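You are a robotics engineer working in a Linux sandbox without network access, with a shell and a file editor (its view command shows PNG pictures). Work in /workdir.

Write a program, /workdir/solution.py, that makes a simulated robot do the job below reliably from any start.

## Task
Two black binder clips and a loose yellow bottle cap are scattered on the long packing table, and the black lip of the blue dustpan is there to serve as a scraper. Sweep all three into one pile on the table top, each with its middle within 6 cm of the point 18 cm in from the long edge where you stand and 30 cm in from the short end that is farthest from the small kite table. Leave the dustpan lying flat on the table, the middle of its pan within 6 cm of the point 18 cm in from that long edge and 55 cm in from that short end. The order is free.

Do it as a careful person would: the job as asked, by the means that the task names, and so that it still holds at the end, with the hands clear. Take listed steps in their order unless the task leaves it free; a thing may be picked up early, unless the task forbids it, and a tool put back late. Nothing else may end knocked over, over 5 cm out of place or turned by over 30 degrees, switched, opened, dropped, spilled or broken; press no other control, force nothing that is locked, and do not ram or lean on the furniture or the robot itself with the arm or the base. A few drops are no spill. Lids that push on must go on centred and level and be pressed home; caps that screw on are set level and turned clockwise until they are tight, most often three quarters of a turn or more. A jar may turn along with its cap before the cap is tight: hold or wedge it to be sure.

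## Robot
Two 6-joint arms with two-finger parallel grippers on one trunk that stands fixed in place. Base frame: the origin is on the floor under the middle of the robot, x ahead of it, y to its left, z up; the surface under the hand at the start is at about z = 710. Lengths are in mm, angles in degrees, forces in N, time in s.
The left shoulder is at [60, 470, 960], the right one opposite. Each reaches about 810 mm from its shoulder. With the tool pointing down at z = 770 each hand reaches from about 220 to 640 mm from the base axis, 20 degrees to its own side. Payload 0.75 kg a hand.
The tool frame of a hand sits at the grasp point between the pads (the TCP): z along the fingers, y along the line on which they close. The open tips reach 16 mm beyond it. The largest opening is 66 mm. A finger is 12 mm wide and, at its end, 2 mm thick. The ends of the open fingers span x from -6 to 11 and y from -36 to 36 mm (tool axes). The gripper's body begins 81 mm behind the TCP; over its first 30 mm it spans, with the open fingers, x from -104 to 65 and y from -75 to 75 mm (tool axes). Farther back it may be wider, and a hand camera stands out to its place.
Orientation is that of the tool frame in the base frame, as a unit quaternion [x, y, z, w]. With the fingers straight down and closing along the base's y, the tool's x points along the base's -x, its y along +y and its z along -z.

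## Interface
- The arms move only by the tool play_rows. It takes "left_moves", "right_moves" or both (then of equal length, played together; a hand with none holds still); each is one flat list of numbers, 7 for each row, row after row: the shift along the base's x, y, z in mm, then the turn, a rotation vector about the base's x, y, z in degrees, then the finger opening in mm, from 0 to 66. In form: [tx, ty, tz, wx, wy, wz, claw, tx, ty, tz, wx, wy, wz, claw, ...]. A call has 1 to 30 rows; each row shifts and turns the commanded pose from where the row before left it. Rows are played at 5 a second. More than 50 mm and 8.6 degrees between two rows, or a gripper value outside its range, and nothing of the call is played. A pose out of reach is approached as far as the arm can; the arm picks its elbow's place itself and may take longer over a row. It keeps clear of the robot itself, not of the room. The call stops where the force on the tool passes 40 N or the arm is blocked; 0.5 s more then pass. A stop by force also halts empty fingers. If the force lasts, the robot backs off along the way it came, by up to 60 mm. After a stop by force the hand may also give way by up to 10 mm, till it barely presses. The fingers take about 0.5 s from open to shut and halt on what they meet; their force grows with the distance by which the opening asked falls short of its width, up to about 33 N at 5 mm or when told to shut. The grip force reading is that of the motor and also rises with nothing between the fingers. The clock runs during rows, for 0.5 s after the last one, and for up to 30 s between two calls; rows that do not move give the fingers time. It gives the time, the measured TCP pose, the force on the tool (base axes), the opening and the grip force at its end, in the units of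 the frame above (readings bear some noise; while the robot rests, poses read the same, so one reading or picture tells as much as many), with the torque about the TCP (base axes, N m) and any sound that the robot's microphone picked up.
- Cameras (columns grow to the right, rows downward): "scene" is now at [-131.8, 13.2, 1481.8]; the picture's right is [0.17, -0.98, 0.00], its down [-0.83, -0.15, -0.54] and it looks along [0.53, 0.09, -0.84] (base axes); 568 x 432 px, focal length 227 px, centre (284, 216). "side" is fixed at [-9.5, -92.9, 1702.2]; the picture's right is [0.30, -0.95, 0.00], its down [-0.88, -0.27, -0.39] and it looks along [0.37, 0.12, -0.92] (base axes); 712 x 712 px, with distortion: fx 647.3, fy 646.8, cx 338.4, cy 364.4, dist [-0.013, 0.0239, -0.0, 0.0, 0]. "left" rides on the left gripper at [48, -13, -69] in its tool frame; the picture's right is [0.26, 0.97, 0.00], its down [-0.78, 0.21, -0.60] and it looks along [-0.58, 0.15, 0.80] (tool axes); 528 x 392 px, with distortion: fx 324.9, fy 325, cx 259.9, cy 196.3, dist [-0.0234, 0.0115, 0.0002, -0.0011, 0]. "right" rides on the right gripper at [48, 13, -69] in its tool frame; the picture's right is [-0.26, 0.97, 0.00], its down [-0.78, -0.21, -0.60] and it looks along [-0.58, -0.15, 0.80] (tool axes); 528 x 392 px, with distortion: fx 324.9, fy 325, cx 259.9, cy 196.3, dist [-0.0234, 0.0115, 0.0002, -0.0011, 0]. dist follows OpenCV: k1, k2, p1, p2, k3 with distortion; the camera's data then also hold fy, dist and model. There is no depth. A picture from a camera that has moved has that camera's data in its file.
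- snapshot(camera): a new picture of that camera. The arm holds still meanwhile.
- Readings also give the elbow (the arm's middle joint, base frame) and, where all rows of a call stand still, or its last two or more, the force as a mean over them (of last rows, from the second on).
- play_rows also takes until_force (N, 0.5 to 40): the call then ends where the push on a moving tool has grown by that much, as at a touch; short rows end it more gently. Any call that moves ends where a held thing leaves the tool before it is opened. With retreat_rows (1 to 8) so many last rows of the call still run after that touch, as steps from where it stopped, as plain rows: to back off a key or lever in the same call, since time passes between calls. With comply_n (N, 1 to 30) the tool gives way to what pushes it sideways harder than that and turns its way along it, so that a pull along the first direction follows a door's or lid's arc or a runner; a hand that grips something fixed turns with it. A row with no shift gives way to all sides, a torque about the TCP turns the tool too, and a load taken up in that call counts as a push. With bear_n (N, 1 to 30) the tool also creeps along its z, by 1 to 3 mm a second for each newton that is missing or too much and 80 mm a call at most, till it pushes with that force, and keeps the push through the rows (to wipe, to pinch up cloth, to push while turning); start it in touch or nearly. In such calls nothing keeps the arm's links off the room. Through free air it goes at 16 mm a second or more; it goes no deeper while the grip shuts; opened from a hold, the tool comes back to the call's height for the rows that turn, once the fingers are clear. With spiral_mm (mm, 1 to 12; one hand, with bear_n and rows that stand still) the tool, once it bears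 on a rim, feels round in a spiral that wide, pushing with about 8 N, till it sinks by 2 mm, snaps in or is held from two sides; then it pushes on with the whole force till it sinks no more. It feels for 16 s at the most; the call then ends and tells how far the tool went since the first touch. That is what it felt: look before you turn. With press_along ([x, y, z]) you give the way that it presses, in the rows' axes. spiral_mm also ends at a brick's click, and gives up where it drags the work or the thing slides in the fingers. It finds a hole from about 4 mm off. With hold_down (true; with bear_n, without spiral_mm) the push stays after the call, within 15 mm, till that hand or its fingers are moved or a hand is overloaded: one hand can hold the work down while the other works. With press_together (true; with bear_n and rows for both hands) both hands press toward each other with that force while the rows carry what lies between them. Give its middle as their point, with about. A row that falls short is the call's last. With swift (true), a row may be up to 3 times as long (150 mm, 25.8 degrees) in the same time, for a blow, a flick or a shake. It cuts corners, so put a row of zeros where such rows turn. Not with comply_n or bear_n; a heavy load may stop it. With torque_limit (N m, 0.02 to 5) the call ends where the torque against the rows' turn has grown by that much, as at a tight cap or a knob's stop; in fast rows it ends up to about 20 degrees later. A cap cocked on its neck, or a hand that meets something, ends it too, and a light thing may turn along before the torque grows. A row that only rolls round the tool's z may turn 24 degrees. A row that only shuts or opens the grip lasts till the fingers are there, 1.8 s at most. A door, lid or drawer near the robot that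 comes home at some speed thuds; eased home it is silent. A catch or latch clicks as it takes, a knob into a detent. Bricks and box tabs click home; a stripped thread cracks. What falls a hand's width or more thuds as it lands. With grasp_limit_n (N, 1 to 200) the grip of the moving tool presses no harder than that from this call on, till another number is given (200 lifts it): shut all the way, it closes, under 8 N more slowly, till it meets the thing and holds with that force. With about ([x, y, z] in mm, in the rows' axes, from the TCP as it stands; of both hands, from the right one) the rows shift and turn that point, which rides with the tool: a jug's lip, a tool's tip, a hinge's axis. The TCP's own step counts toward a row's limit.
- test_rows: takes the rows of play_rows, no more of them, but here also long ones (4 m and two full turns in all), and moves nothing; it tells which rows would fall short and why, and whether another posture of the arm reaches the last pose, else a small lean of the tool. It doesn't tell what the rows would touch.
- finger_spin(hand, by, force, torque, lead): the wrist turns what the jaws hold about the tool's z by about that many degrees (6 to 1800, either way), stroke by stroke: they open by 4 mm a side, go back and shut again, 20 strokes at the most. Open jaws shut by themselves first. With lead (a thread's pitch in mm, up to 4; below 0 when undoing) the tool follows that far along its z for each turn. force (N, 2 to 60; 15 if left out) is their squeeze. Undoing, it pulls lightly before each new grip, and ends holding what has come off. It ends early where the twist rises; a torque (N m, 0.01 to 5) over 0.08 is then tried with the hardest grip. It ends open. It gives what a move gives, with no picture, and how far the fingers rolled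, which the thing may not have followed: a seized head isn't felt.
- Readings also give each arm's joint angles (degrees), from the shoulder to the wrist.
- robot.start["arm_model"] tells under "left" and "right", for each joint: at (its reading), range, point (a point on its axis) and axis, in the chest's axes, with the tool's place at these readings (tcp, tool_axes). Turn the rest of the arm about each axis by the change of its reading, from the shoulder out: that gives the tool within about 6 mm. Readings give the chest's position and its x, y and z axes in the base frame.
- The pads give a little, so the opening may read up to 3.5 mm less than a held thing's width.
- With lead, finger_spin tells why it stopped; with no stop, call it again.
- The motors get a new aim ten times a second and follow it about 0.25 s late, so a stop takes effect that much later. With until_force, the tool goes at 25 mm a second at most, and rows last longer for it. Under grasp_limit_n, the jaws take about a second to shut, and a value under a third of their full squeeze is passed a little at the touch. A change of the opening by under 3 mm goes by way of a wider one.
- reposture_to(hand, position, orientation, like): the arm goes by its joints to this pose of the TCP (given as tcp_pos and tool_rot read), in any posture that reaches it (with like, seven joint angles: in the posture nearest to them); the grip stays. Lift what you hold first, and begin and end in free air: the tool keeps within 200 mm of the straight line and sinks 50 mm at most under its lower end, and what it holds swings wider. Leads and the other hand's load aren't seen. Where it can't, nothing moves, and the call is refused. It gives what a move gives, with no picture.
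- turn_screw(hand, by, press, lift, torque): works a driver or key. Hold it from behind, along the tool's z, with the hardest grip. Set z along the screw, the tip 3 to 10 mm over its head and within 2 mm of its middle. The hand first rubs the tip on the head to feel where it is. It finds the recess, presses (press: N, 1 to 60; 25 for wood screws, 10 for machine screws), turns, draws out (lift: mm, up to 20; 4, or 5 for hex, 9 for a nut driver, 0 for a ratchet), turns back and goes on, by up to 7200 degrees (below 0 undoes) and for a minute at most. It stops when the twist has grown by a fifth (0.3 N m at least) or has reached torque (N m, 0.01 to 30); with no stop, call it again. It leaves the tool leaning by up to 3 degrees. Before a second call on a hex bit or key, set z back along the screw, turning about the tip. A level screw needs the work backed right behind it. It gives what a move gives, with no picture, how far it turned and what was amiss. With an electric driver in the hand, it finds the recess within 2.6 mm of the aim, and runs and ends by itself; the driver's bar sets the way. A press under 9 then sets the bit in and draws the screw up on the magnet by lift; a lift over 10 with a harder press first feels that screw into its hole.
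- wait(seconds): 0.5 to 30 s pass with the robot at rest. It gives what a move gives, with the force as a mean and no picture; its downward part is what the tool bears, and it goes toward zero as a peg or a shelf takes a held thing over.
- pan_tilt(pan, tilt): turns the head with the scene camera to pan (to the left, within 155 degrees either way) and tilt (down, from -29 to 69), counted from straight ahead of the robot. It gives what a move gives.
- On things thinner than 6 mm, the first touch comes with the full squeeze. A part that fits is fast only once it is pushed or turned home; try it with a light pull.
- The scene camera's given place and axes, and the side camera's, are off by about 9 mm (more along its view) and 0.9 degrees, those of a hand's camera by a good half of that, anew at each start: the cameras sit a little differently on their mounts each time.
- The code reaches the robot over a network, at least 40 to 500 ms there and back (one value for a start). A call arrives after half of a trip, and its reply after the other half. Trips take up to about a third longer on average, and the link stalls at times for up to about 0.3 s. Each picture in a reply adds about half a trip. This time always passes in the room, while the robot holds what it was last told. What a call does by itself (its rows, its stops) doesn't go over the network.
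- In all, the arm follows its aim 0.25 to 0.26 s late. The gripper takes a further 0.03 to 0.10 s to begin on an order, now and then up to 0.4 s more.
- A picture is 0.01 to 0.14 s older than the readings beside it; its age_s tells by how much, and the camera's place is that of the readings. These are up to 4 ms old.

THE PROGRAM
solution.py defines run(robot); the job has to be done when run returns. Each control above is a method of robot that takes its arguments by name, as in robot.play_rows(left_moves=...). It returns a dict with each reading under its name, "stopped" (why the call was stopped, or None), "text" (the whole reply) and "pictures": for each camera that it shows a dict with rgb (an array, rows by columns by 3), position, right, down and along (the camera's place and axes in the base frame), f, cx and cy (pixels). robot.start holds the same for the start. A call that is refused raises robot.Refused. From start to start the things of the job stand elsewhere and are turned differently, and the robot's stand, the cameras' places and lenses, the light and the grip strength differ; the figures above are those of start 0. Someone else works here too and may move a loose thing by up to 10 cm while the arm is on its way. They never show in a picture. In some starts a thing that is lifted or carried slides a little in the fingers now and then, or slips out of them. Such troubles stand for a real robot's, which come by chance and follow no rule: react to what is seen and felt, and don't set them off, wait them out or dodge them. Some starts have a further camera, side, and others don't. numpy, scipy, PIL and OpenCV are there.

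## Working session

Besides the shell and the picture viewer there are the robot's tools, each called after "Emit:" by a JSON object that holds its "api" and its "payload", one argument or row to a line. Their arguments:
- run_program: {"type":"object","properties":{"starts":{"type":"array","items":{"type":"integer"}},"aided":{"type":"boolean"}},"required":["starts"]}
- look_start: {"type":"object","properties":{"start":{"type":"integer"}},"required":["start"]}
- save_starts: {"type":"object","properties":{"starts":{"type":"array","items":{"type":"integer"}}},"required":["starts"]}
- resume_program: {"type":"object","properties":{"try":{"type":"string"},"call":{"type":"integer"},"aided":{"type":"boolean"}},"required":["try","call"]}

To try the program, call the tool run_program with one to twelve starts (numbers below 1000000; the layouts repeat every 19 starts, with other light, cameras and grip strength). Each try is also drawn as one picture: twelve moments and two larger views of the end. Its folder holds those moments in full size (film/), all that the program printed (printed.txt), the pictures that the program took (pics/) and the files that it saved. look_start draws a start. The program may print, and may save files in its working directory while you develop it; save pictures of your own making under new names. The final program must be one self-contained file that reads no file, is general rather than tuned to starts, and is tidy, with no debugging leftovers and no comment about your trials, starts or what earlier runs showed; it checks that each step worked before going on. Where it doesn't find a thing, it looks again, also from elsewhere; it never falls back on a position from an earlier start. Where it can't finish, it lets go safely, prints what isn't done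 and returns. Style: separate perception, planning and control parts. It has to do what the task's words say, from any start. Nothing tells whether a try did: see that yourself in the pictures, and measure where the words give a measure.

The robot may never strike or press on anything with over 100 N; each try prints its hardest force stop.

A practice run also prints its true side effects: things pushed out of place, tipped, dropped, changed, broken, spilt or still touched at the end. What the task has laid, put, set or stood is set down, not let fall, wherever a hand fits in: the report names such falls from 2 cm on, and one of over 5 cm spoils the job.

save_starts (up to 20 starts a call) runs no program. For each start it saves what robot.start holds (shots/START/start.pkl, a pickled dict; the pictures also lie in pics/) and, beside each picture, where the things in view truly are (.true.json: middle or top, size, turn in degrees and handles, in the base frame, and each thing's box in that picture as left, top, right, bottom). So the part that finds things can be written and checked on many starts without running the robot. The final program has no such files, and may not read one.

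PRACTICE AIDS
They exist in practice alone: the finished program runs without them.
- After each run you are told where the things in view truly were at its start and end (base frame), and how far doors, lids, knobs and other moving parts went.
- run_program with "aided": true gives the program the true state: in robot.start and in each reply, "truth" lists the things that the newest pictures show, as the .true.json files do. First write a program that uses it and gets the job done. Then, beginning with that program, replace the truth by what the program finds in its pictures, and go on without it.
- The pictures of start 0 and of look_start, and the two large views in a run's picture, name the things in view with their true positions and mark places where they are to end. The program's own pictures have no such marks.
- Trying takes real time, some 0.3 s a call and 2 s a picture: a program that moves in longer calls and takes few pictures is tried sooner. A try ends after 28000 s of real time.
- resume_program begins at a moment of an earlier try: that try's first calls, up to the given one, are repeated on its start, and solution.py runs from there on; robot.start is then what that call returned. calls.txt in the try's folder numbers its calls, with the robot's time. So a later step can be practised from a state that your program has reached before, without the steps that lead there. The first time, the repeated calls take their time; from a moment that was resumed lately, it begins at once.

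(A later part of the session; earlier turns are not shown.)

View /workdir/pics/a.png

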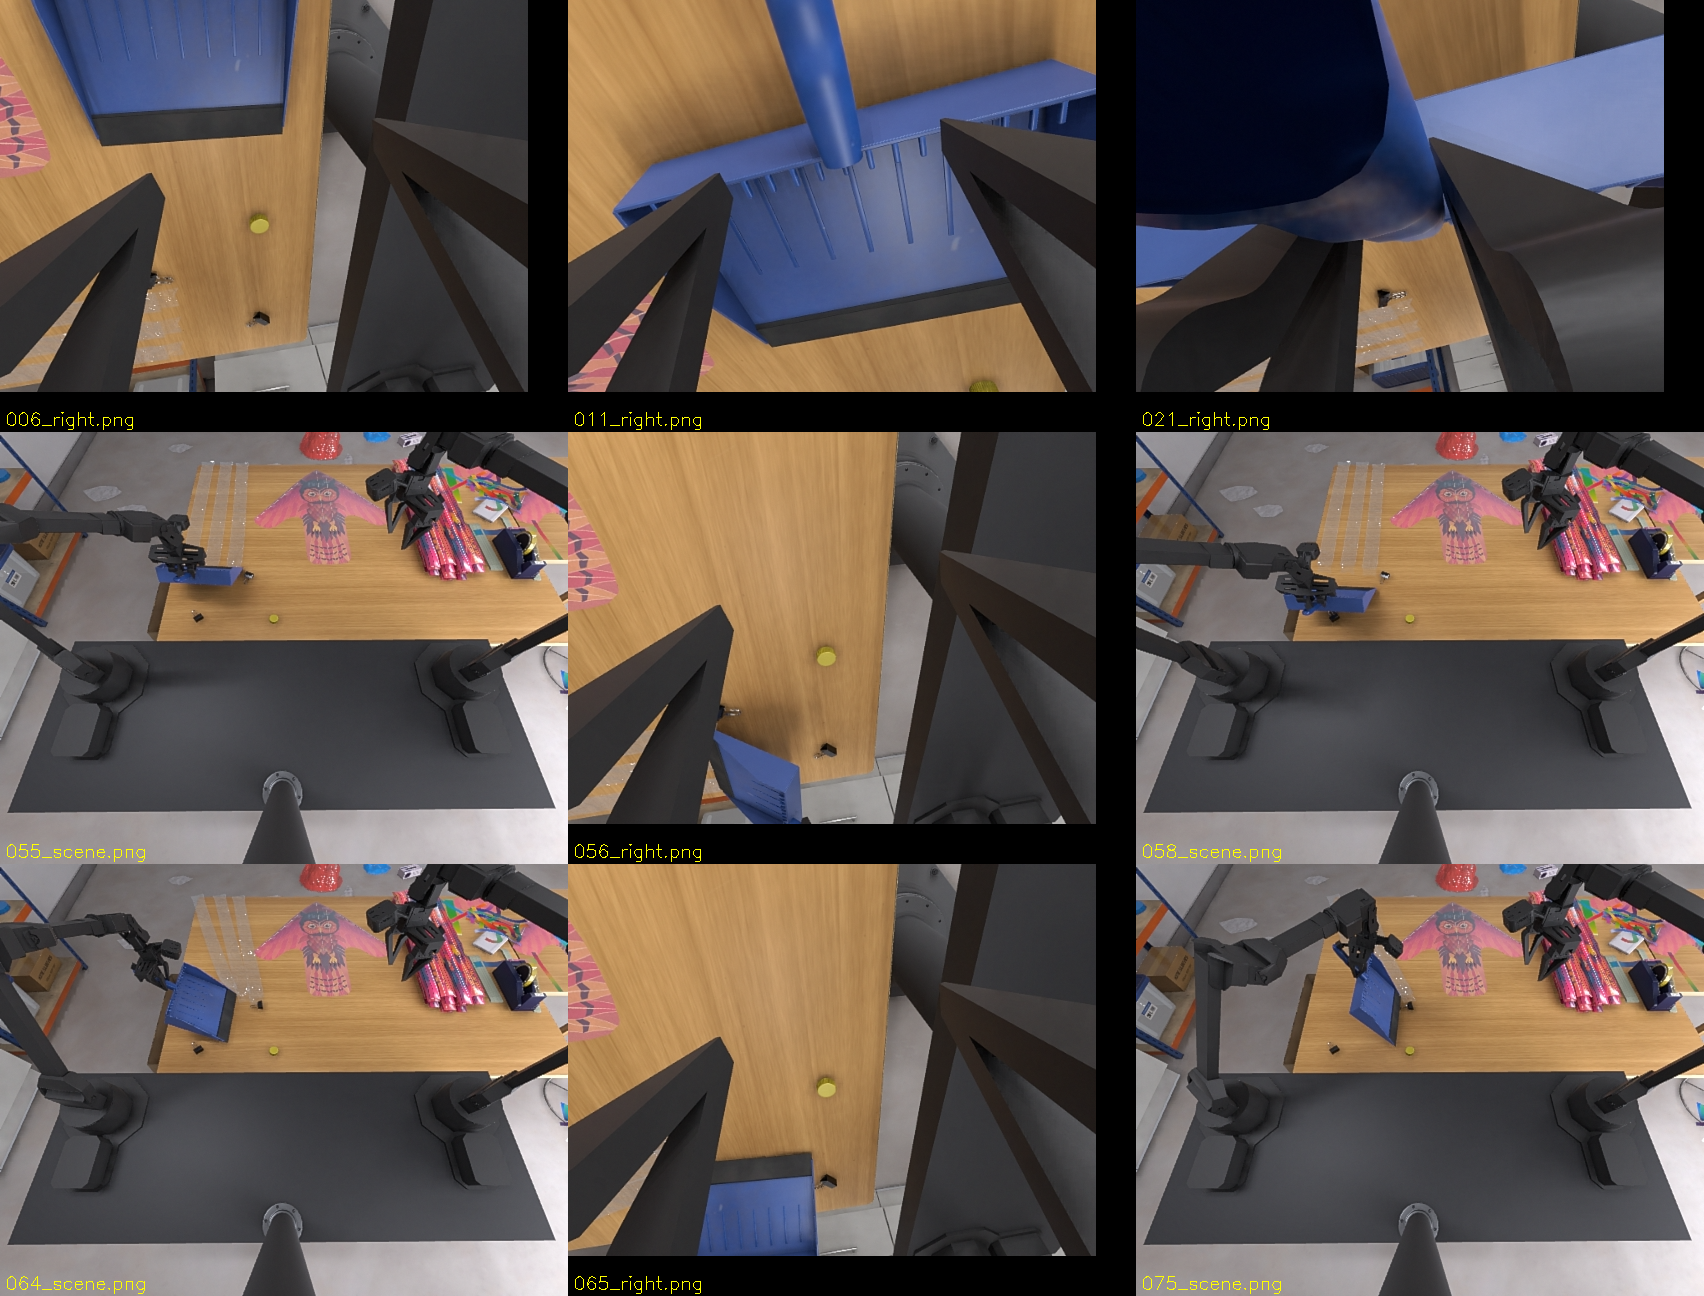

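```bash
cd /workdir; ls; ls dev runs pics | head -120; cat dev/util.py; cat dev/base.py
```

```text
dev
pics
runs
shots
solution.py
start0
dev:
base.py
mont.py
ov.py
show.sh
util.py

pics:
a.png
m0.png
m12.png
m18.png
m6.png
ms.png
o.png

runs:
002_start5
003_start5
004_start11
004_start24
004_start5
005_start5
006_start24
006_start43
006_start5
007_start24
008_start24
import pickle,json,numpy as np,cv2
from PIL import Image
def load(s): return pickle.load(open(f'/workdir/shots/{s}/start.pkl','rb'))
def truth(s,c='scene'): return json.load(open(f'/workdir/shots/{s}/pics/000_{c}.true.json'))['things']
def KD(p):
    return np.array([[p['f'],0,p['cx']],[0,p.get('fy',p['f']),p['cy']],[0,0,1.]]), np.array(p.get('dist',np.zeros(5)),float)
def Rof(p): return np.array([p['right'],p['down'],p['along']],float)
def proj(p,X):
    K,D=KD(p); X=np.asarray(X,float); Y=(X.reshape(-1,3)-p['position'])@Rof(p).T
    z=np.maximum(Y[:,2],1e-3);x=Y[:,0]/z;y=Y[:,1]/z;r2=x*x+y*y
    k=1+D[0]*r2+D[1]*r2*r2
    xd=x*k+2*D[2]*x*y+D[3]*(r2+2*x*x); yd=y*k+D[2]*(r2+2*y*y)+2*D[3]*x*y
    return np.stack([K[0,0]*xd+K[0,2],K[1,1]*yd+K[1,2]],-1).reshape(X.shape[:-1]+(2,))
def ray(p,uv):
    K,D=KD(p); n=cv2.undistortPoints(np.asarray(uv,float).reshape(-1,1,2),K,D).reshape(-1,2)
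    return np.c_[n,np.ones(len(n))]@Rof(p)
def onplane(p,uv,z):
    r=ray(p,uv); return p['position']+r*((z-p['position'][2])/r[:,2])[:,None]
def ortho(p,x0,x1,y0,y1,res,z=710):
    xs=np.arange(x1,x0,-res); ys=np.arange(y1,y0,-res)
    X,Y=np.meshgrid(xs,ys,indexing='ij')
    uv=proj(p,np.stack([X,Y,np.full(X.shape,z)],-1)).astype(np.float32)
    return cv2.remap(p['rgb'],uv[...,0],uv[...,1],cv2.INTER_CUBIC)
def tri(obs):
    A=np.zeros((3,3));b=np.zeros(3)
    for p,uv in obs:
        r=ray(p,[uv])[0];r/=np.linalg.norm(r);M=np.eye(3)-np.outer(r,r);A+=M;b+=M@p['position']
    return np.linalg.solve(A,b)
def save(n,a): Image.fromarray(a).save('/workdir/pics/'+n)
import numpy as np, pickle, json
from scipy.spatial.transform import Rotation as Rot
def Rz(a): return Rot.from_euler('z',a,degrees=True).as_matrix()
def Ry(a): return Rot.from_euler('y',a,degrees=True).as_matrix()
def Rx(a): return Rot.from_euler('x',a,degrees=True).as_matrix()
DOWN=np.diag([-1.,1,-1])
class X:
    def __init__(s,robot):
        s.r=robot; s.last=robot.start; s.log=[('start',robot.start)]
        s.p={h:np.array(s.last[h+'_tcp_pos']) for h in('left','right')}
        s.R={h:Rot.from_quat(s.last[h+'_tool_rot']).as_matrix() for h in('left','right')}
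        s.g={h:66 if s.last[h+'_opening']>60 else 0 for h in('left','right')}
    def rep(s,h,tag):
        l=s.last; R=Rot.from_quat(l[h+'_tool_rot']).as_matrix()
        print(tag,'t',l['clock'],'cmd',s.p[h].round(0),'err',(l[h+'_tcp_pos']-s.p[h]).round(1),Rot.from_matrix(R@s.R[h].T).as_rotvec(degrees=True).round(1),'F',l[h+'_force'],'T',l[h+'_ft_torque'],'op',l[h+'_opening'],l[h+'_grasp_force'],'q',l[h+'_joint angles'],l['stopped'],list(l['pictures']))
        s.log.append((tag,l))
    def move(s,h,p,R,g=None,step=30,ang=7,tag='mv',hold=0,**kw):
        p=np.array(p,float)
        if g is not None: s.g[h]=g
        d=p-s.p[h]; w=Rot.from_matrix(R@s.R[h].T).as_rotvec(degrees=True)
        n=int(max(1,np.ceil(np.linalg.norm(d)/step),np.ceil(np.linalg.norm(w)/ang)))
        rows=[list(d/n)+list(w/n)+[s.g[h]]]*n+[[0]*6+[s.g[h]]]*hold
        for i in range(0,len(rows),30):
            s.last=s.r.play_rows(**{h+'_moves':[float(v) for r in rows[i:i+30] for v in r]},**kw)
        s.p[h]=p;s.R[h]=R; s.rep(h,tag)
    def snap(s,c,tag=''):
        l=s.r.snapshot(camera=c); s.log.append(('snap_'+c+'_'+tag,l)); 
        t=l.get('truth')
        if t:
            if isinstance(t,dict): t=t['things']
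            for th in t:
                if th['name'] in('dustpan','lid','binder clip','kite sleeve'): print('    ',c,tag,th['name'],{k:v for k,v in th.items() if k in('centre','yaw','tilt','foot_top_z','handles')})
        return l
    def dump(s): pickle.dump(s.log,open('log.pkl','wb'))
def things(l):
    t=l['truth']; return t['things'] if isinstance(t,dict) else t
def fine(x,h,p,R,n=2,**kw):
    p=np.array(p,float)
    x.move(h,p,R,**kw)
    for i in range(n):
        e=p-x.last[h+'_tcp_pos']; Rm=Rot.from_quat(x.last[h+'_tool_rot']).as_matrix()
        x.move(h,x.p[h]+0.8*e,Rot.from_rotvec(0.8*Rot.from_matrix(R@Rm.T).as_rotvec()).as_matrix()@x.R[h],tag='  fine')
    print('  reached',(x.last[h+'_tcp_pos']-p).round(1))
def get(l,n): return [t for t in things(l) if t['name']==n]
def panpose(t):
    c=np.array(t['centre']);hd=np.array(t['handles'][0]); from scipy.optimize import least_squares
    B=np.array([[a,b,d] for a in(-171.5,171.5) for b in(-122.5,122.5) for d in(-32,32)])
    def f(v):
        R=Rz(v[0])@Ry(v[1])@Rx(v[2]); z=(B@R.T)[:,2]
        return np.r_[R@[-118.5,0,17]+c-hd,(np.degrees(np.arccos(R[2,2]))-t['tilt'])*1.4,np.ptp(z)-np.diff(t['foot_top_z']),((v[0]-t['yaw']+180)%360-180)*1.4]
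    r=min([least_squares(f,[t['yaw'],t['tilt'],s]) for s in(-3,3)],key=lambda r:r.cost); v=r.x
    R=Rz(v[0])@Ry(v[1])@Rx(v[2]); return R,c,r.cost
def panrep(x,h):
    t=get(x.last,'dustpan')
    if not t: return
    R,c,cost=panpose(t[0]); lips=np.array([[171.5,122.5,-32],[171.5,-122.5,-32]])@R.T+c
    T=Rot.from_quat(x.last[h+'_tool_rot']).as_matrix(); p=np.array(x.last[h+'_tcp_pos'])
    lev=lambda v:np.degrees(np.arcsin(v[2])); az=lambda v:np.degrees(np.arctan2(-v[0],v[1]))
    print('#  tcp',p.round(),'toolyaw %.0f lean %.0f | pitch %.0f'%(az(T[:,1]),np.degrees(np.arctan2(-T[2,0],-T[2,2])),-lev(R[:,0])),'lipz',(lips[:,2]-710).round(),'lip',lips.mean(0)[:2].round(),'level read %.1f err %.1f'%(lev(T[:,1]),lev(R[:,1])-lev(T[:,1])),'yawerr %.1f'%((az(R[:,1])-az(T[:,1])+180)%360-180),'grip in pan',((p-c)@R+[0,0,32]).round(),'op',x.last[h+'_opening'],'c%.1f'%cost,[(t['centre'],t['tilt']) for t in things(x.last) if t['name'] in('lid','binder clip')] if getattr(x,'objs',0) else '')
import builtins
def print(*a):
    with open('dbg.txt','a') as f: builtins.print(*a,file=f)
CAM={'left':(np.array([48,-13,-69.]),np.array([[.26,.97,0],[-.78,.21,-.6],[-.58,.15,.8]])),'right':(np.array([48,13,-69.]),np.array([[-.26,.97,0],[-.78,-.21,-.6],[-.58,-.15,.8]]))}
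def lookat(h,eye,at):
    a=np.array(at,float)-eye; a/=np.linalg.norm(a); d=np.array([0,-1. if h=='left' else 1.,0]); d-=a*(d@a); d/=np.linalg.norm(d)
    R=Rot.from_matrix(np.array([np.cross(d,a),d,a]).T@CAM[h][1]).as_matrix()
    return eye-R@CAM[h][0],R
```

```bash
cd /workdir; cat solution.py | tail -120; cat dev/mont.py dev/show.sh; ls runs/008*; cat runs/008*/dbg.txt | head -80
```

```text
import numpy as np, pickle, json
from scipy.spatial.transform import Rotation as Rot
def Rz(a): return Rot.from_euler('z',a,degrees=True).as_matrix()
def Ry(a): return Rot.from_euler('y',a,degrees=True).as_matrix()
def Rx(a): return Rot.from_euler('x',a,degrees=True).as_matrix()
DOWN=np.diag([-1.,1,-1])
class X:
    def __init__(s,robot):
        s.r=robot; s.last=robot.start; s.log=[('start',robot.start)]
        s.p={h:np.array(s.last[h+'_tcp_pos']) for h in('left','right')}
        s.R={h:Rot.from_quat(s.last[h+'_tool_rot']).as_matrix() for h in('left','right')}
        s.g={h:66 if s.last[h+'_opening']>60 else 0 for h in('left','right')}
    def rep(s,h,tag):
        l=s.last; R=Rot.from_quat(l[h+'_tool_rot']).as_matrix()
        print(tag,'t',l['clock'],'cmd',s.p[h].round(0),'err',(l[h+'_tcp_pos']-s.p[h]).round(1),Rot.from_matrix(R@s.R[h].T).as_rotvec(degrees=True).round(1),'F',l[h+'_force'],'T',l[h+'_ft_torque'],'op',l[h+'_opening'],l[h+'_grasp_force'],'q',l[h+'_joint angles'],l['stopped'],list(l['pictures']))
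        s.log.append((tag,l))
    def move(s,h,p,R,g=None,step=30,ang=7,tag='mv',hold=0,**kw):
        p=np.array(p,float)
        if g is not None: s.g[h]=g
        d=p-s.p[h]; w=Rot.from_matrix(R@s.R[h].T).as_rotvec(degrees=True)
        n=int(max(1,np.ceil(np.linalg.norm(d)/step),np.ceil(np.linalg.norm(w)/ang)))
        rows=[list(d/n)+list(w/n)+[s.g[h]]]*n+[[0]*6+[s.g[h]]]*hold
        for i in range(0,len(rows),30):
            s.last=s.r.play_rows(**{h+'_moves':[float(v) for r in rows[i:i+30] for v in r]},**kw)
        s.p[h]=p;s.R[h]=R; s.rep(h,tag)
    def snap(s,c,tag=''):
        l=s.r.snapshot(camera=c); s.log.append(('snap_'+c+'_'+tag,l)); 
        t=l.get('truth')
        if t:
            if isinstance(t,dict): t=t['things']
            for th in t:
                if th['name'] in('dustpan','lid','binder clip','kite sleeve'): print('    ',c,tag,th['name'],{k:v for k,v in th.items() if k in('centre','yaw','tilt','foot_top_z','handles')})
        return l
    def dump(s): pickle.dump(s.log,open('log.pkl','wb'))
def things(l):
    t=l['truth']; return t['things'] if isinstance(t,dict) else t
def fine(x,h,p,R,n=2,**kw):
    p=np.array(p,float)
    x.move(h,p,R,**kw)
    for i in range(n):
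        e=p-x.last[h+'_tcp_pos']; Rm=Rot.from_quat(x.last[h+'_tool_rot']).as_matrix()
        x.move(h,x.p[h]+0.8*e,Rot.from_rotvec(0.8*Rot.from_matrix(R@Rm.T).as_rotvec()).as_matrix()@x.R[h],tag='  fine')
    print('  reached',(x.last[h+'_tcp_pos']-p).round(1))
def get(l,n): return [t for t in things(l) if t['name']==n]
def panpose(t):
    c=np.array(t['centre']);hd=np.array(t['handles'][0]); from scipy.optimize import least_squares
    B=np.array([[a,b,d] for a in(-171.5,171.5) for b in(-122.5,122.5) for d in(-32,32)])
    def f(v):
        R=Rz(v[0])@Ry(v[1])@Rx(v[2]); z=(B@R.T)[:,2]
        return np.r_[R@[-118.5,0,17]+c-hd,(np.degrees(np.arccos(R[2,2]))-t['tilt'])*1.4,np.ptp(z)-np.diff(t['foot_top_z']),((v[0]-t['yaw']+180)%360-180)*1.4]
    r=min([least_squares(f,[t['yaw'],t['tilt'],s]) for s in(-3,3)],key=lambda r:r.cost); v=r.x
    R=Rz(v[0])@Ry(v[1])@Rx(v[2]); return R,c,r.cost
def panrep(x,h):
    t=get(x.last,'dustpan')
    if not t: return
    R,c,cost=panpose(t[0]); lips=np.array([[171.5,122.5,-32],[171.5,-122.5,-32]])@R.T+c
    T=Rot.from_quat(x.last[h+'_tool_rot']).as_matrix(); p=np.array(x.last[h+'_tcp_pos'])
    lev=lambda v:np.degrees(np.arcsin(v[2])); az=lambda v:np.degrees(np.arctan2(-v[0],v[1]))
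    print('#  tcp',p.round(),'toolyaw %.0f lean %.0f | pitch %.0f'%(az(T[:,1]),np.degrees(np.arctan2(-T[2,0],-T[2,2])),-lev(R[:,0])),'lipz',(lips[:,2]-710).round(),'lip',lips.mean(0)[:2].round(),'level read %.1f err %.1f'%(lev(T[:,1]),lev(R[:,1])-lev(T[:,1])),'yawerr %.1f'%((az(R[:,1])-az(T[:,1])+180)%360-180),'grip in pan',((p-c)@R+[0,0,32]).round(),'op',x.last[h+'_opening'],'c%.1f'%cost,[(t['centre'],t['tilt']) for t in things(x.last) if t['name'] in('lid','binder clip')] if getattr(x,'objs',0) else '')
import builtins
def print(*a):
    with open('dbg.txt','a') as f: builtins.print(*a,file=f)
CAM={'left':(np.array([48,-13,-69.]),np.array([[.26,.97,0],[-.78,.21,-.6],[-.58,.15,.8]])),'right':(np.array([48,13,-69.]),np.array([[-.26,.97,0],[-.78,-.21,-.6],[-.58,-.15,.8]]))}
def lookat(h,eye,at):
    a=np.array(at,float)-eye; a/=np.linalg.norm(a); d=np.array([0,-1. if h=='left' else 1.,0]); d-=a*(d@a); d/=np.linalg.norm(d)
    R=Rot.from_matrix(np.array([np.cross(d,a),d,a]).T@CAM[h][1]).as_matrix()
    return eye-R@CAM[h][0],R
def run(robot):
    np.set_printoptions(suppress=True)
    x=X(robot); x.objs=1
    G=np.array([-240.,0,46])
    def pose(lip,yaw,pitch,rho,dz=0):
        return np.r_[lip,710+dz]+Rz(yaw)@Ry(pitch)@G, Rz(yaw)@Ry(pitch-rho)@DOWN
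    def go(*a,**k): x.move(h,*pose(*a),hold=1,**k); panrep(x,h); assert x.last[h+'_opening']>5
    def grab(lean):
        pan=get(x.snap('scene','a'),'dustpan')[0]
        for dz in (80,60):
            H=np.array(pan['handles'][0]); yaw=pan['yaw']; R=Rz(yaw)@Ry(-lean)@DOWN; u=Rz(yaw)[:,0]
            H=H+54*u+[0,0,-4]
            x.move(h,H+[0,0,dz],R); pan=get(x.snap(h,'pre'),'dustpan')[0]
        fine(x,h,H,R,step=15,n=1); panrep(x,h); x.snap(h,'at')
        x.move(h,x.p[h],x.R[h],g=0,hold=3); panrep(x,h)
        return H[:2]+236*u[:2],yaw
    try:
        x.last=robot.pan_tilt(pan=0,tilt=66)
        x.move('left',*lookat('left',np.array([350,430,1120.]),[300,220,710])); x.snap('left','obs')
        x.move('right',*lookat('right',np.array([350,-330,1120.]),[310,20,710])); x.snap('right','obs')
        h='right'; lip,yaw=grab(0)
        go(lip,yaw,15,20,step=10); go(lip,yaw,35,45,step=10); go(lip,yaw,35,48,60,step=10); x.snap('right','up'); x.snap('scene','up')
        go((520,-150),0,50,48,60); go((450,-180),-70,40,48,60);x.snap('scene','up'); go((450,-200),-70,30,40,0); go((450,-200),-70,15,20,0);go((450,-200),-70,0,0,-10,step=10)
        x.move(h,x.p[h],x.R[h],g=66,hold=3); x.move(h,x.p[h]+[0,0,150],x.R[h]); panrep(x,h)
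        x.move('right',*lookat('right',np.array([350,-330,1120.]),[310,20,710]))
        h='left'; lip,yaw=grab(10)
        go(lip,yaw,15,25,step=10); go(lip,yaw,35,45,step=10); go(lip,yaw,35,48,60,step=10); x.snap('scene','up')
        print('# push into sleeve ends')
        go((460,290),0,30,48,60); x.snap('scene','up');x.snap('right','up'); go((460,290),0,30,38); go((580,290),0,30,38,step=12); x.snap('scene','up');x.snap('right','up')
        print('# drag back')
        go((470,290),0,30,38,step=12); x.snap('scene','up');go((470,290),0,35,48,60)
        print('# push across')
        go((500,420),-90,35,48,60); go((500,420),-90,30,38);go((500,200),-90,30,38,step=12); x.snap('scene','up');x.snap('right','up')
        print('# steep')
        go((500,190),-90,40,38);go((500,150),-90,40,38,step=10);go((500,150),-90,48,38);go((500,110),-90,48,38,step=10);x.snap('scene','up');x.snap('right','up');go((490,110),-90,55,38);go((470,80),-90,55,38,step=10);x.snap('scene','up')
    finally: x.dump()
import sys,cv2,numpy as np
out,cols,*fs=sys.argv[1:]; cols=int(cols)
ims=[]
for f in fs:
    i=cv2.imread(f); c=np.zeros((432,568,3),np.uint8)
    if i.shape[0]>432 or i.shape[1]>568:
        k=min(432/i.shape[0],568/i.shape[1]); i=cv2.resize(i,None,fx=k,fy=k,interpolation=cv2.INTER_AREA)
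    c[:i.shape[0],:i.shape[1]]=i[:432,:568]; cv2.putText(c,f.split('/')[-1],(5,425),0,.6,(0,255,255),1); ims.append(c)
while len(ims)%cols: ims.append(ims[0]*0)
cv2.imwrite(out,np.vstack([np.hstack(ims[i:i+cols]) for i in range(0,len(ims),cols)]))
grep "^#\|sleeve" $1/dbg.txt | sed 's/grip in pan/g/; s/toolyaw/y/; s/level read/lv/; s/\.0\([],]\)/\1/g; s/\.\([] ]\)/\1/g; s/#  tcp \[[^]]*\]//; s/(\[340, 313, 718\], 0), //; s/, (\[320, 30, 717\], 0)//; s/(\[509, 136, 718\], 0)//;s/ c[0-9.]* / /; s/ yawerr [-0-9.]*//'
calls.txt
dbg.txt
film
film.png
log.pkl
pics
printed.txt
solution.py
mv t 4.9 cmd [ 341.  393. 1044.] err [ 2.3 -2.   0.6] [-0.4  2.5  0.6] F [13.4, -5.3, 4.8] T [-0.08, 0.11, 0.06] op 66.1 0.1 q [19.6, -4.6, 0.0, 99.3, -5.8, 97.1, -85.9] None []
     left obs binder clip {'centre': [340.0, 313.0, 718.0], 'yaw': -51.0, 'tilt': 0, 'foot_top_z': [710.0, 727.0]}
     left obs binder clip {'centre': [509.0, 136.0, 718.0], 'yaw': 68.0, 'tilt': 0, 'foot_top_z': [710.0, 727.0]}
     left obs lid {'centre': [320.0, 30.0, 717.0], 'yaw': -90.0, 'tilt': 0, 'foot_top_z': [710.0, 724.0]}
     left obs dustpan {'centre': [393.0, -301.0, 742.0], 'yaw': 88.0, 'tilt': 0, 'foot_top_z': [710.0, 774.0], 'handles': [[388.0, -419.0, 759.0]]}
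mv t 8.5 cmd [ 344. -276. 1055.] err [ 4.2  4.  -2.7] [-0.4  2.5 -0.2] F [13.1, 9.1, 3.4] T [0.26, -0.28, -0.1] op 65.7 0.0 q [30.6, 1.5, 0.0, 90.2, 6.8, 93.5, -73.7] None []
     right obs binder clip {'centre': [340.0, 313.0, 718.0], 'yaw': -51.0, 'tilt': 0, 'foot_top_z': [710.0, 727.0]}
     right obs binder clip {'centre': [509.0, 136.0, 718.0], 'yaw': 68.0, 'tilt': 0, 'foot_top_z': [710.0, 727.0]}
     right obs lid {'centre': [320.0, 30.0, 717.0], 'yaw': -90.0, 'tilt': 0, 'foot_top_z': [710.0, 724.0]}
     right obs dustpan {'centre': [393.0, -301.0, 742.0], 'yaw': 88.0, 'tilt': 0, 'foot_top_z': [710.0, 774.0], 'handles': [[388.0, -419.0, 759.0]]}
     scene a binder clip {'centre': [340.0, 313.0, 718.0], 'yaw': -51.0, 'tilt': 0, 'foot_top_z': [710.0, 727.0]}
     scene a binder clip {'centre': [509.0, 136.0, 718.0], 'yaw': 68.0, 'tilt': 0, 'foot_top_z': [710.0, 727.0]}
     scene a lid {'centre': [320.0, 30.0, 717.0], 'yaw': -90.0, 'tilt': 0, 'foot_top_z': [710.0, 724.0]}
     scene a dustpan {'centre': [393.0, -301.0, 742.0], 'yaw': 88.0, 'tilt': 0, 'foot_top_z': [710.0, 774.0], 'handles': [[388.0, -419.0, 759.0]]}
mv t 11.0 cmd [ 390. -365.  835.] err [0.8 2.1 9.6] [0.8 1.2 0.4] F [1.1, 1.2, 6.6] T [-0.03, 0.32, -0.04] op 65.7 0.1 q [17.3, 12.5, 0.0, 118.1, 1.3, 50.3, -71.9] None []
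     right pre binder clip {'centre': [340.0, 313.0, 718.0], 'yaw': -51.0, 'tilt': 0, 'foot_top_z': [710.0, 727.0]}
     right pre binder clip {'centre': [509.0, 136.0, 718.0], 'yaw': 68.0, 'tilt': 0, 'foot_top_z': [710.0, 727.0]}
     right pre lid {'centre': [320.0, 30.0, 717.0], 'yaw': -90.0, 'tilt': 0, 'foot_top_z': [710.0, 724.0]}
     right pre dustpan {'centre': [393.0, -301.0, 742.0], 'yaw': 88.0, 'tilt': 0, 'foot_top_z': [710.0, 774.0], 'handles': [[388.0, -419.0, 759.0]]}
mv t 11.8 cmd [ 390. -365.  815.] err [1.2 1.7 9.1] [0.6 1.2 0.4] F [2.0, 1.1, 6.3] T [-0.09, 0.38, -0.03] op 65.7 0.2 q [17.3, 15.3, 0.0, 119.1, 1.2, 46.5, -71.9] None []
     right pre binder clip {'centre': [340.0, 313.0, 718.0], 'yaw': -51.0, 'tilt': 0, 'foot_top_z': [710.0, 727.0]}
     right pre binder clip {'centre': [509.0, 136.0, 718.0], 'yaw': 68.0, 'tilt': 0, 'foot_top_z': [710.0, 727.0]}
     right pre lid {'centre': [320.0, 30.0, 717.0], 'yaw': -90.0, 'tilt': 0, 'foot_top_z': [710.0, 724.0]}
     right pre dustpan {'centre': [393.0, -301.0, 742.0], 'yaw': 88.0, 'tilt': 0, 'foot_top_z': [710.0, 774.0], 'handles': [[388.0, -419.0, 759.0]]}
mv t 13.3 cmd [ 390. -365.  755.] err [1.1 0.7 8.8] [0.5 1.1 0.1] F [2.0, 0.6, 5.8] T [-0.16, 0.32, 0.06] op 65.7 0.0 q [17.3, 24.3, 0.0, 120.5, 1.3, 36.1, -71.9] None []
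  fine t 14.0 cmd [ 389. -366.  748.] err [1.7 0.3 9. ] [0.9 1.2 0.3] F [3.1, 0.9, 5.8] T [-0.05, 0.36, -0.01] op 65.7 0.0 q [17.3, 25.1, 0.0, 121.3, 1.0, 33.8, -71.8] None []
  reached [ 0.8 -0.3  2. ]
#  tcp [ 391. -365.  757.] toolyaw 88 lean 0 | pitch 0 lipz [-0.  0.] lip [ 400. -130.] level read 0.3 err -0.3 yawerr -0.5 grip in pan [-64.  -0.  47.] op 65.7 c0.2 [([340.0, 313.0, 718.0], 0), ([509.0, 136.0, 718.0], 0), ([320.0, 30.0, 717.0], 0)]
     right at binder clip {'centre': [340.0, 313.0, 718.0], 'yaw': -51.0, 'tilt': 0, 'foot_top_z': [710.0, 727.0]}
     right at binder clip {'centre': [509.0, 136.0, 718.0], 'yaw': 68.0, 'tilt': 0, 'foot_top_z': [710.0, 727.0]}
     right at lid {'centre': [320.0, 30.0, 717.0], 'yaw': -90.0, 'tilt': 0, 'foot_top_z': [710.0, 724.0]}
     right at dustpan {'centre': [393.0, -301.0, 742.0], 'yaw': 88.0, 'tilt': 0, 'foot_top_z': [710.0, 774.0], 'handles': [[388.0, -419.0, 759.0]]}
mv t 15.9 cmd [ 389. -366.  748.] err [1.2 0.  7.8] [0.9 1.1 0.3] F [7.9, 2.1, 7.7] T [-0.03, 0.45, -0.06] op 21.6 31.3 q [17.3, 25.2, 0.0, 121.4, 0.8, 33.5, -71.7] None []
#  tcp [ 390. -366.  756.] toolyaw 88 lean 0 | pitch 0 lipz [-0.  0.] lip [ 400. -130.] level read 0.2 err -0.2 yawerr -0.5 grip in pan [-65.   0.  46.] op 21.6 c0.2 [([340.0, 313.0, 718.0], 0), ([509.0, 136.0, 718.0], 0), ([320.0, 30.0, 717.0], 0)]
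mv t 18.3 cmd [ 390. -349.  817.] err [-8.2 -2.2 -7.9] [-0.2  3.7  0. ] F [-0.5, 0.4, -14.4] T [-0.19, -0.41, 0.01] op 21.6 30.9 q [17.0, 17.4, 0.0, 120.0, 7.8, 44.7, -76.5] None []
#  tcp [ 382. -351.  809.] toolyaw 88 lean 5 | pitch 10 lipz [17.  0.] lip [ 386. -126.] level read 3.6 err 0.4 yawerr -0.5 grip in pan [-66.   0.  48.] op 21.6 c0.2 [([340.0, 313.0, 718.0], 0), ([509.0, 136.0, 718.0], 0), ([320.0, 30.0, 717.0], 0)]
mv t 20.9 cmd [ 392. -299.  885.] err [-5.5 -4.5 -9.3] [-0.5  3.4  0.4] F [5.4, 0.8, -11.3] T [-0.23, -0.21, 0.08] op 21.6 31.4 q [21.5, 11.0, 0.0, 113.6, 12.1, 55.4, -73.5] None []
#  tcp [ 387. -304.  876.] toolyaw 88 lean 9 | pitch 26 lipz [22.  8.] lip [ 386. -109.] level read 3.4 err -0.1 yawerr -0.8 grip in pan [-70.  -0.  48.] op 21.6 c0.3 [([340.0, 313.0, 718.0], 0), ([509.0, 136.0, 718.0], 0), ([320.0, 30.0, 717.0], 0)]
mv t 22.8 cmd [ 392. -299.  945.] err [ -2.5  -2.8 -11. ] [-0.5  3.9  0.4] F [0.4, 1.3, -10.5] T [-0.19, -0.44, -0.07] op 21.5 30.9 q [20.1, 6.0, 0.0, 108.3, 14.2, 65.3, -73.9] None []
#  tcp [ 390. -302.  934.] toolyaw 88 lean 12 | pitch 29 lipz [73. 55.] lip [ 385. -113.] level read 3.8 err 0.5 yawerr -0.6 grip in pan [-71.  -0.  49.] op 21.5 c0.3 [([340.0, 313.0, 718.0], 0), ([509.0, 136.0, 718.0], 0), ([320.0, 30.0, 717.0], 0)]
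     right up binder clip {'centre': [340.0, 313.0, 718.0], 'yaw': -51.0, 'tilt': 0, 'foot_top_z': [710.0, 727.0]}
     right up binder clip {'centre': [509.0, 136.0, 718.0], 'yaw': 68.0, 'tilt': 0, 'foot_top_z': [710.0, 727.0]}
     right up lid {'centre': [320.0, 30.0, 717.0], 'yaw': -90.0, 'tilt': 0, 'foot_top_z': [710.0, 724.0]}
     right up dustpan {'centre': [388.0, -248.0, 885.0], 'yaw': 90.0, 'tilt': 30, 'foot_top_z': [764.0, 1005.0], 'handles': [[390.0, -343.0, 957.0]]}
     scene up binder clip {'centre': [340.0, 313.0, 718.0], 'yaw': -51.0, 'tilt': 0, 'foot_top_z': [710.0, 727.0]}
     scene up binder clip {'centre': [509.0, 136.0, 718.0], 'yaw': 68.0, 'tilt': 0, 'foot_top_z': [710.0, 727.0]}
     scene up lid {'centre': [320.0, 30.0, 717.0], 'yaw': -90.0, 'tilt': 0, 'foot_top_z': [710.0, 724.0]}
     scene up dustpan {'centre': [388.0, -248.0, 885.0], 'yaw': 90.0, 'tilt': 30, 'foot_top_z': [764.0, 1005.0], 'handles': [[390.0, -343.0, 958.0]]}
mv t 26.3 cmd [ 401. -150.  983.] err [-0.7 -2.1 -0.6] [ 0.3  0.2 -0. ] F [-14.6, -13.8, -7.8] T [0.22, -0.19, 0.05] op 21.5 31.0 q [42.3, 23.0, 0.0, 72.7, 1.7, 85.7, 42.1] None []
#  tcp [ 400. -152.  983.] toolyaw -0 lean -2 | pitch 42 lipz [70. 80.] lip [ 554. -168.] level read 0.3 err -2.8 yawerr -1.7 grip in pan [-76.   3.  45.] op 21.5 c0.1 [([340.0, 313.0, 718.0], 0), ([509.0, 136.0, 718.0], 0), ([320.0, 30.0, 717.0], 0)]
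mv t 29.4 cmd [397. -35. 960.] err [ 1.2  0.2 -2.3] [-1.1 -0.2  0.3] F [-15.6, -23.8, -8.8] T [0.54, -0.03, 0.1] op 21.5 30.7 q [54.8, 53.0, 0.0, 25.3, -7.7, 106.9, 122.5] None []
#  tcp [398. -35. 957.] toolyaw -70 lean 9 | pitch 30 lipz [85. 85.] lip [ 459. -218.] level read -0.2 err 0.2 yawerr -2.4 grip in pan [-76.  -1.  43.] op 21.5 c0.5 [([340.0, 313.0, 718.0], 0), ([509.0, 136.0, 718.0], 0), ([320.0, 30.0, 717.0], 0)]
     scene up binder clip {'centre': [340.0, 313.0, 718.0], 'yaw': -51.0, 'tilt': 0, 'foot_top_z': [710.0, 727.0]}
     scene up binder clip {'centre': [509.0, 136.0, 718.0], 'yaw': 68.0, 'tilt': 0, 'foot_top_z': [710.0, 727.0]}
     scene up lid {'centre': [320.0, 30.0, 717.0], 'yaw': -90.0, 'tilt': 0, 'foot_top_z': [710.0, 724.0]}
     scene up dustpan {'centre': [418.0, -92.0, 909.0], 'yaw': -72.0, 'tilt': 30, 'foot_top_z': [795.0, 1023.0], 'handles': [[389.0, -2.0, 984.0]]}
mv t 31.0 cmd [387. -26. 870.] err [ -1.7  -1.6 -13.2] [-2.2  0.5  0.3] F [13.7, 22.6, 0.6] T [-0.41, 0.2, -0.07] op 21.5 31.0 q [56.9, 54.0, 0.0, 42.8, -8.8, 91.2, 126.9] None []
#  tcp [385. -28. 857.] toolyaw -70 lean 12 | pitch 26 lipz [0. 1.] lip [ 449. -222.] level read -1.2 err 1.2 yawerr -2.5 grip in pan [-76.  -2.  43.] op 21.5 c0.2 [([340.0, 313.0, 718.0], 0), ([509.0, 136.0, 718.0], 0), ([320.0, 30.0, 717.0], 0)]
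mv t 32.4 cmd [375.   7. 817.] err [ 1.1 -4.1 -0.3] [-2.  -0.6  0.3] F [-14.0, -24.4, 1.6] T [-0.58, 0.06, 0.05] op 21.5 31.1 q [58.2, 58.8, 0.0, 40.9, -5.5, 84.7, 128.5] None []
#  tcp [376.   3. 816.] toolyaw -70 lean 7 | pitch 15 lipz [-1. -1.] lip [ 448. -211.] level read -0.1 err 0.1 yawerr -2.0 grip in pan [-74.  -2.  46.] op 21.5 c0.4 [([340.0, 313.0, 718.0], 0), ([509.0, 136.0, 718.0], 0), ([320.0, 30.0, 717.0], 0)]
mv t 34.8 cmd [368.  26. 746.] err [ 2.8 -0.7 10.9] [-0.8 -1.4  0. ] F [-6.8, -11.5, 12.0] T [-0.42, -0.01, 0.0] op 21.5 31.3 q [58.4, 63.8, 0.0, 42.2, -1.6, 74.0, 128.8] None []
#  tcp [371.  25. 757.] toolyaw -70 lean 1 | pitch -0 lipz [ 2. -0.] lip [ 449. -204.] level read 1.0 err -0.4 yawerr -1.6 grip in pan [-70.  -1.  47.] op 21.5 c0.6 [([340.0, 313.0, 718.0], 0), ([509.0, 136.0, 718.0], 0), ([320.0, 30.0, 717.0], 0)]
mv t 36.3 cmd [368.  26. 746.] err [ 0.9 -1.8  1.4] [-1.1 -0.9 -0. ] F [-11.3, -18.7, 5.0] T [0.27, -0.27, 0.03] op 65.6 0.1 q [58.4, 64.6, 0.0, 42.4, -1.4, 73.3, 128.8] None []
mv t 38.0 cmd [368.  26. 896.] err [ -0.3  -3.7 -18.7] [-2.8  0.2 -0.2] F [-3.8, -6.0, -5.5] T [0.25, -0.26, -0.01] op 65.6 0.1 q [58.4, 59.6, 0.0, 27.3, -1.3, 95.6, 128.5] None []
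#  tcp [368.  22. 877.] toolyaw -70 lean 3 | pitch -0 lipz [0. 0.] lip [ 447. -205.] level read -1.1 err 1.1 yawerr -1.7 grip in pan [-69.  -5. 167.] op 65.6 c0.1 [([340.0, 313.0, 718.0], 0), ([509.0, 136.0, 718.0], 0), ([320.0, 30.0, 717.0], 0)]
mv t 43.6 cmd [ 344. -276. 1055.] err [ 3.7  2.2 -3.4] [-0.4  2.6 -0.4] F [12.5, 7.6, 2.1] T [0.21, -0.29, -0.06] op 65.6 0.0 q [30.4, 1.2, 0.0, 90.7, 6.8, 93.3, -73.9] None []
     scene a binder clip {'centre': [340.0, 313.0, 718.0], 'yaw': -51.0, 'tilt': 0, 'foot_top_z': [710.0, 727.0]}
     scene a binder clip {'centre': [509.0, 136.0, 718.0], 'yaw': 68.0, 'tilt': 0, 'foot_top_z': [710.0, 727.0]}
     scene a lid {'centre': [320.0, 30.0, 717.0], 'yaw': -90.0, 'tilt': 0, 'foot_top_z': [710.0, 724.0]}
     scene a dustpan {'centre': [394.0, -42.0, 742.0], 'yaw': -72.0, 'tilt': 0, 'foot_top_z': [710.0, 774.0], 'handles': [[357.0, 71.0, 759.0]]}
mv t 47.5 cmd [374.  20. 835.] err [-2.6  6.2  1.2] [-0.1  1.4  0. ] F [-9.7, 16.0, 0.7] T [0.16, 0.27, -0.02] op 66.1 0.0 q [53.4, 39.6, 0.0, 74.0, 5.1, 57.8, -21.0] None []
     left pre binder clip {'centre': [340.0, 313.0, 718.0], 'yaw': -51.0, 'tilt': 0, 'foot_top_z': [710.0, 727.0]}
     left pre binder clip {'centre': [509.0, 136.0, 718.0], 'yaw': 68.0, 'tilt': 0, 'foot_top_z': [710.0, 727.0]}
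     left pre lid {'centre': [320.0, 30.0, 717.0], 'yaw': -90.0, 'tilt': 0, 'foot_top_z': [710.0, 724.0]}
     left pre dustpan {'centre': [394.0, -42.0, 742.0], 'yaw': -72.0, 'tilt': 0, 'foot_top_z': [710.0, 774.0], 'handles': [[357.0, 71.0, 759.0]]}
mv t 48.3 cmd [374.  20. 815.] err [0.2 2.9 6.3] [-0.6  0.8  0.1] F [1.9, -3.6, 5.5] T [0.32, 0.19, -0.01] op 66.1 0.0 q [53.4, 41.3, 0.0, 74.0, 5.1, 55.4, -21.0] None []
     left pre binder clip {'centre': [340.0, 313.0, 718.0], 'yaw': -51.0, 'tilt': 0, 'foot_top_z': [710.0, 727.0]}
     left pre binder clip {'centre': [509.0, 136.0, 718.0], 'yaw': 68.0, 'tilt': 0, 'foot_top_z': [710.0, 727.0]}
     left pre lid {'centre': [320.0, 30.0, 717.0], 'yaw': -90.0, 'tilt': 0, 'foot_top_z': [710.0, 724.0]}
     left pre dustpan {'centre': [394.0, -42.0, 742.0], 'yaw': -72.0, 'tilt': 0, 'foot_top_z': [710.0, 774.0], 'handles': [[357.0, 71.0, 759.0]]}
```

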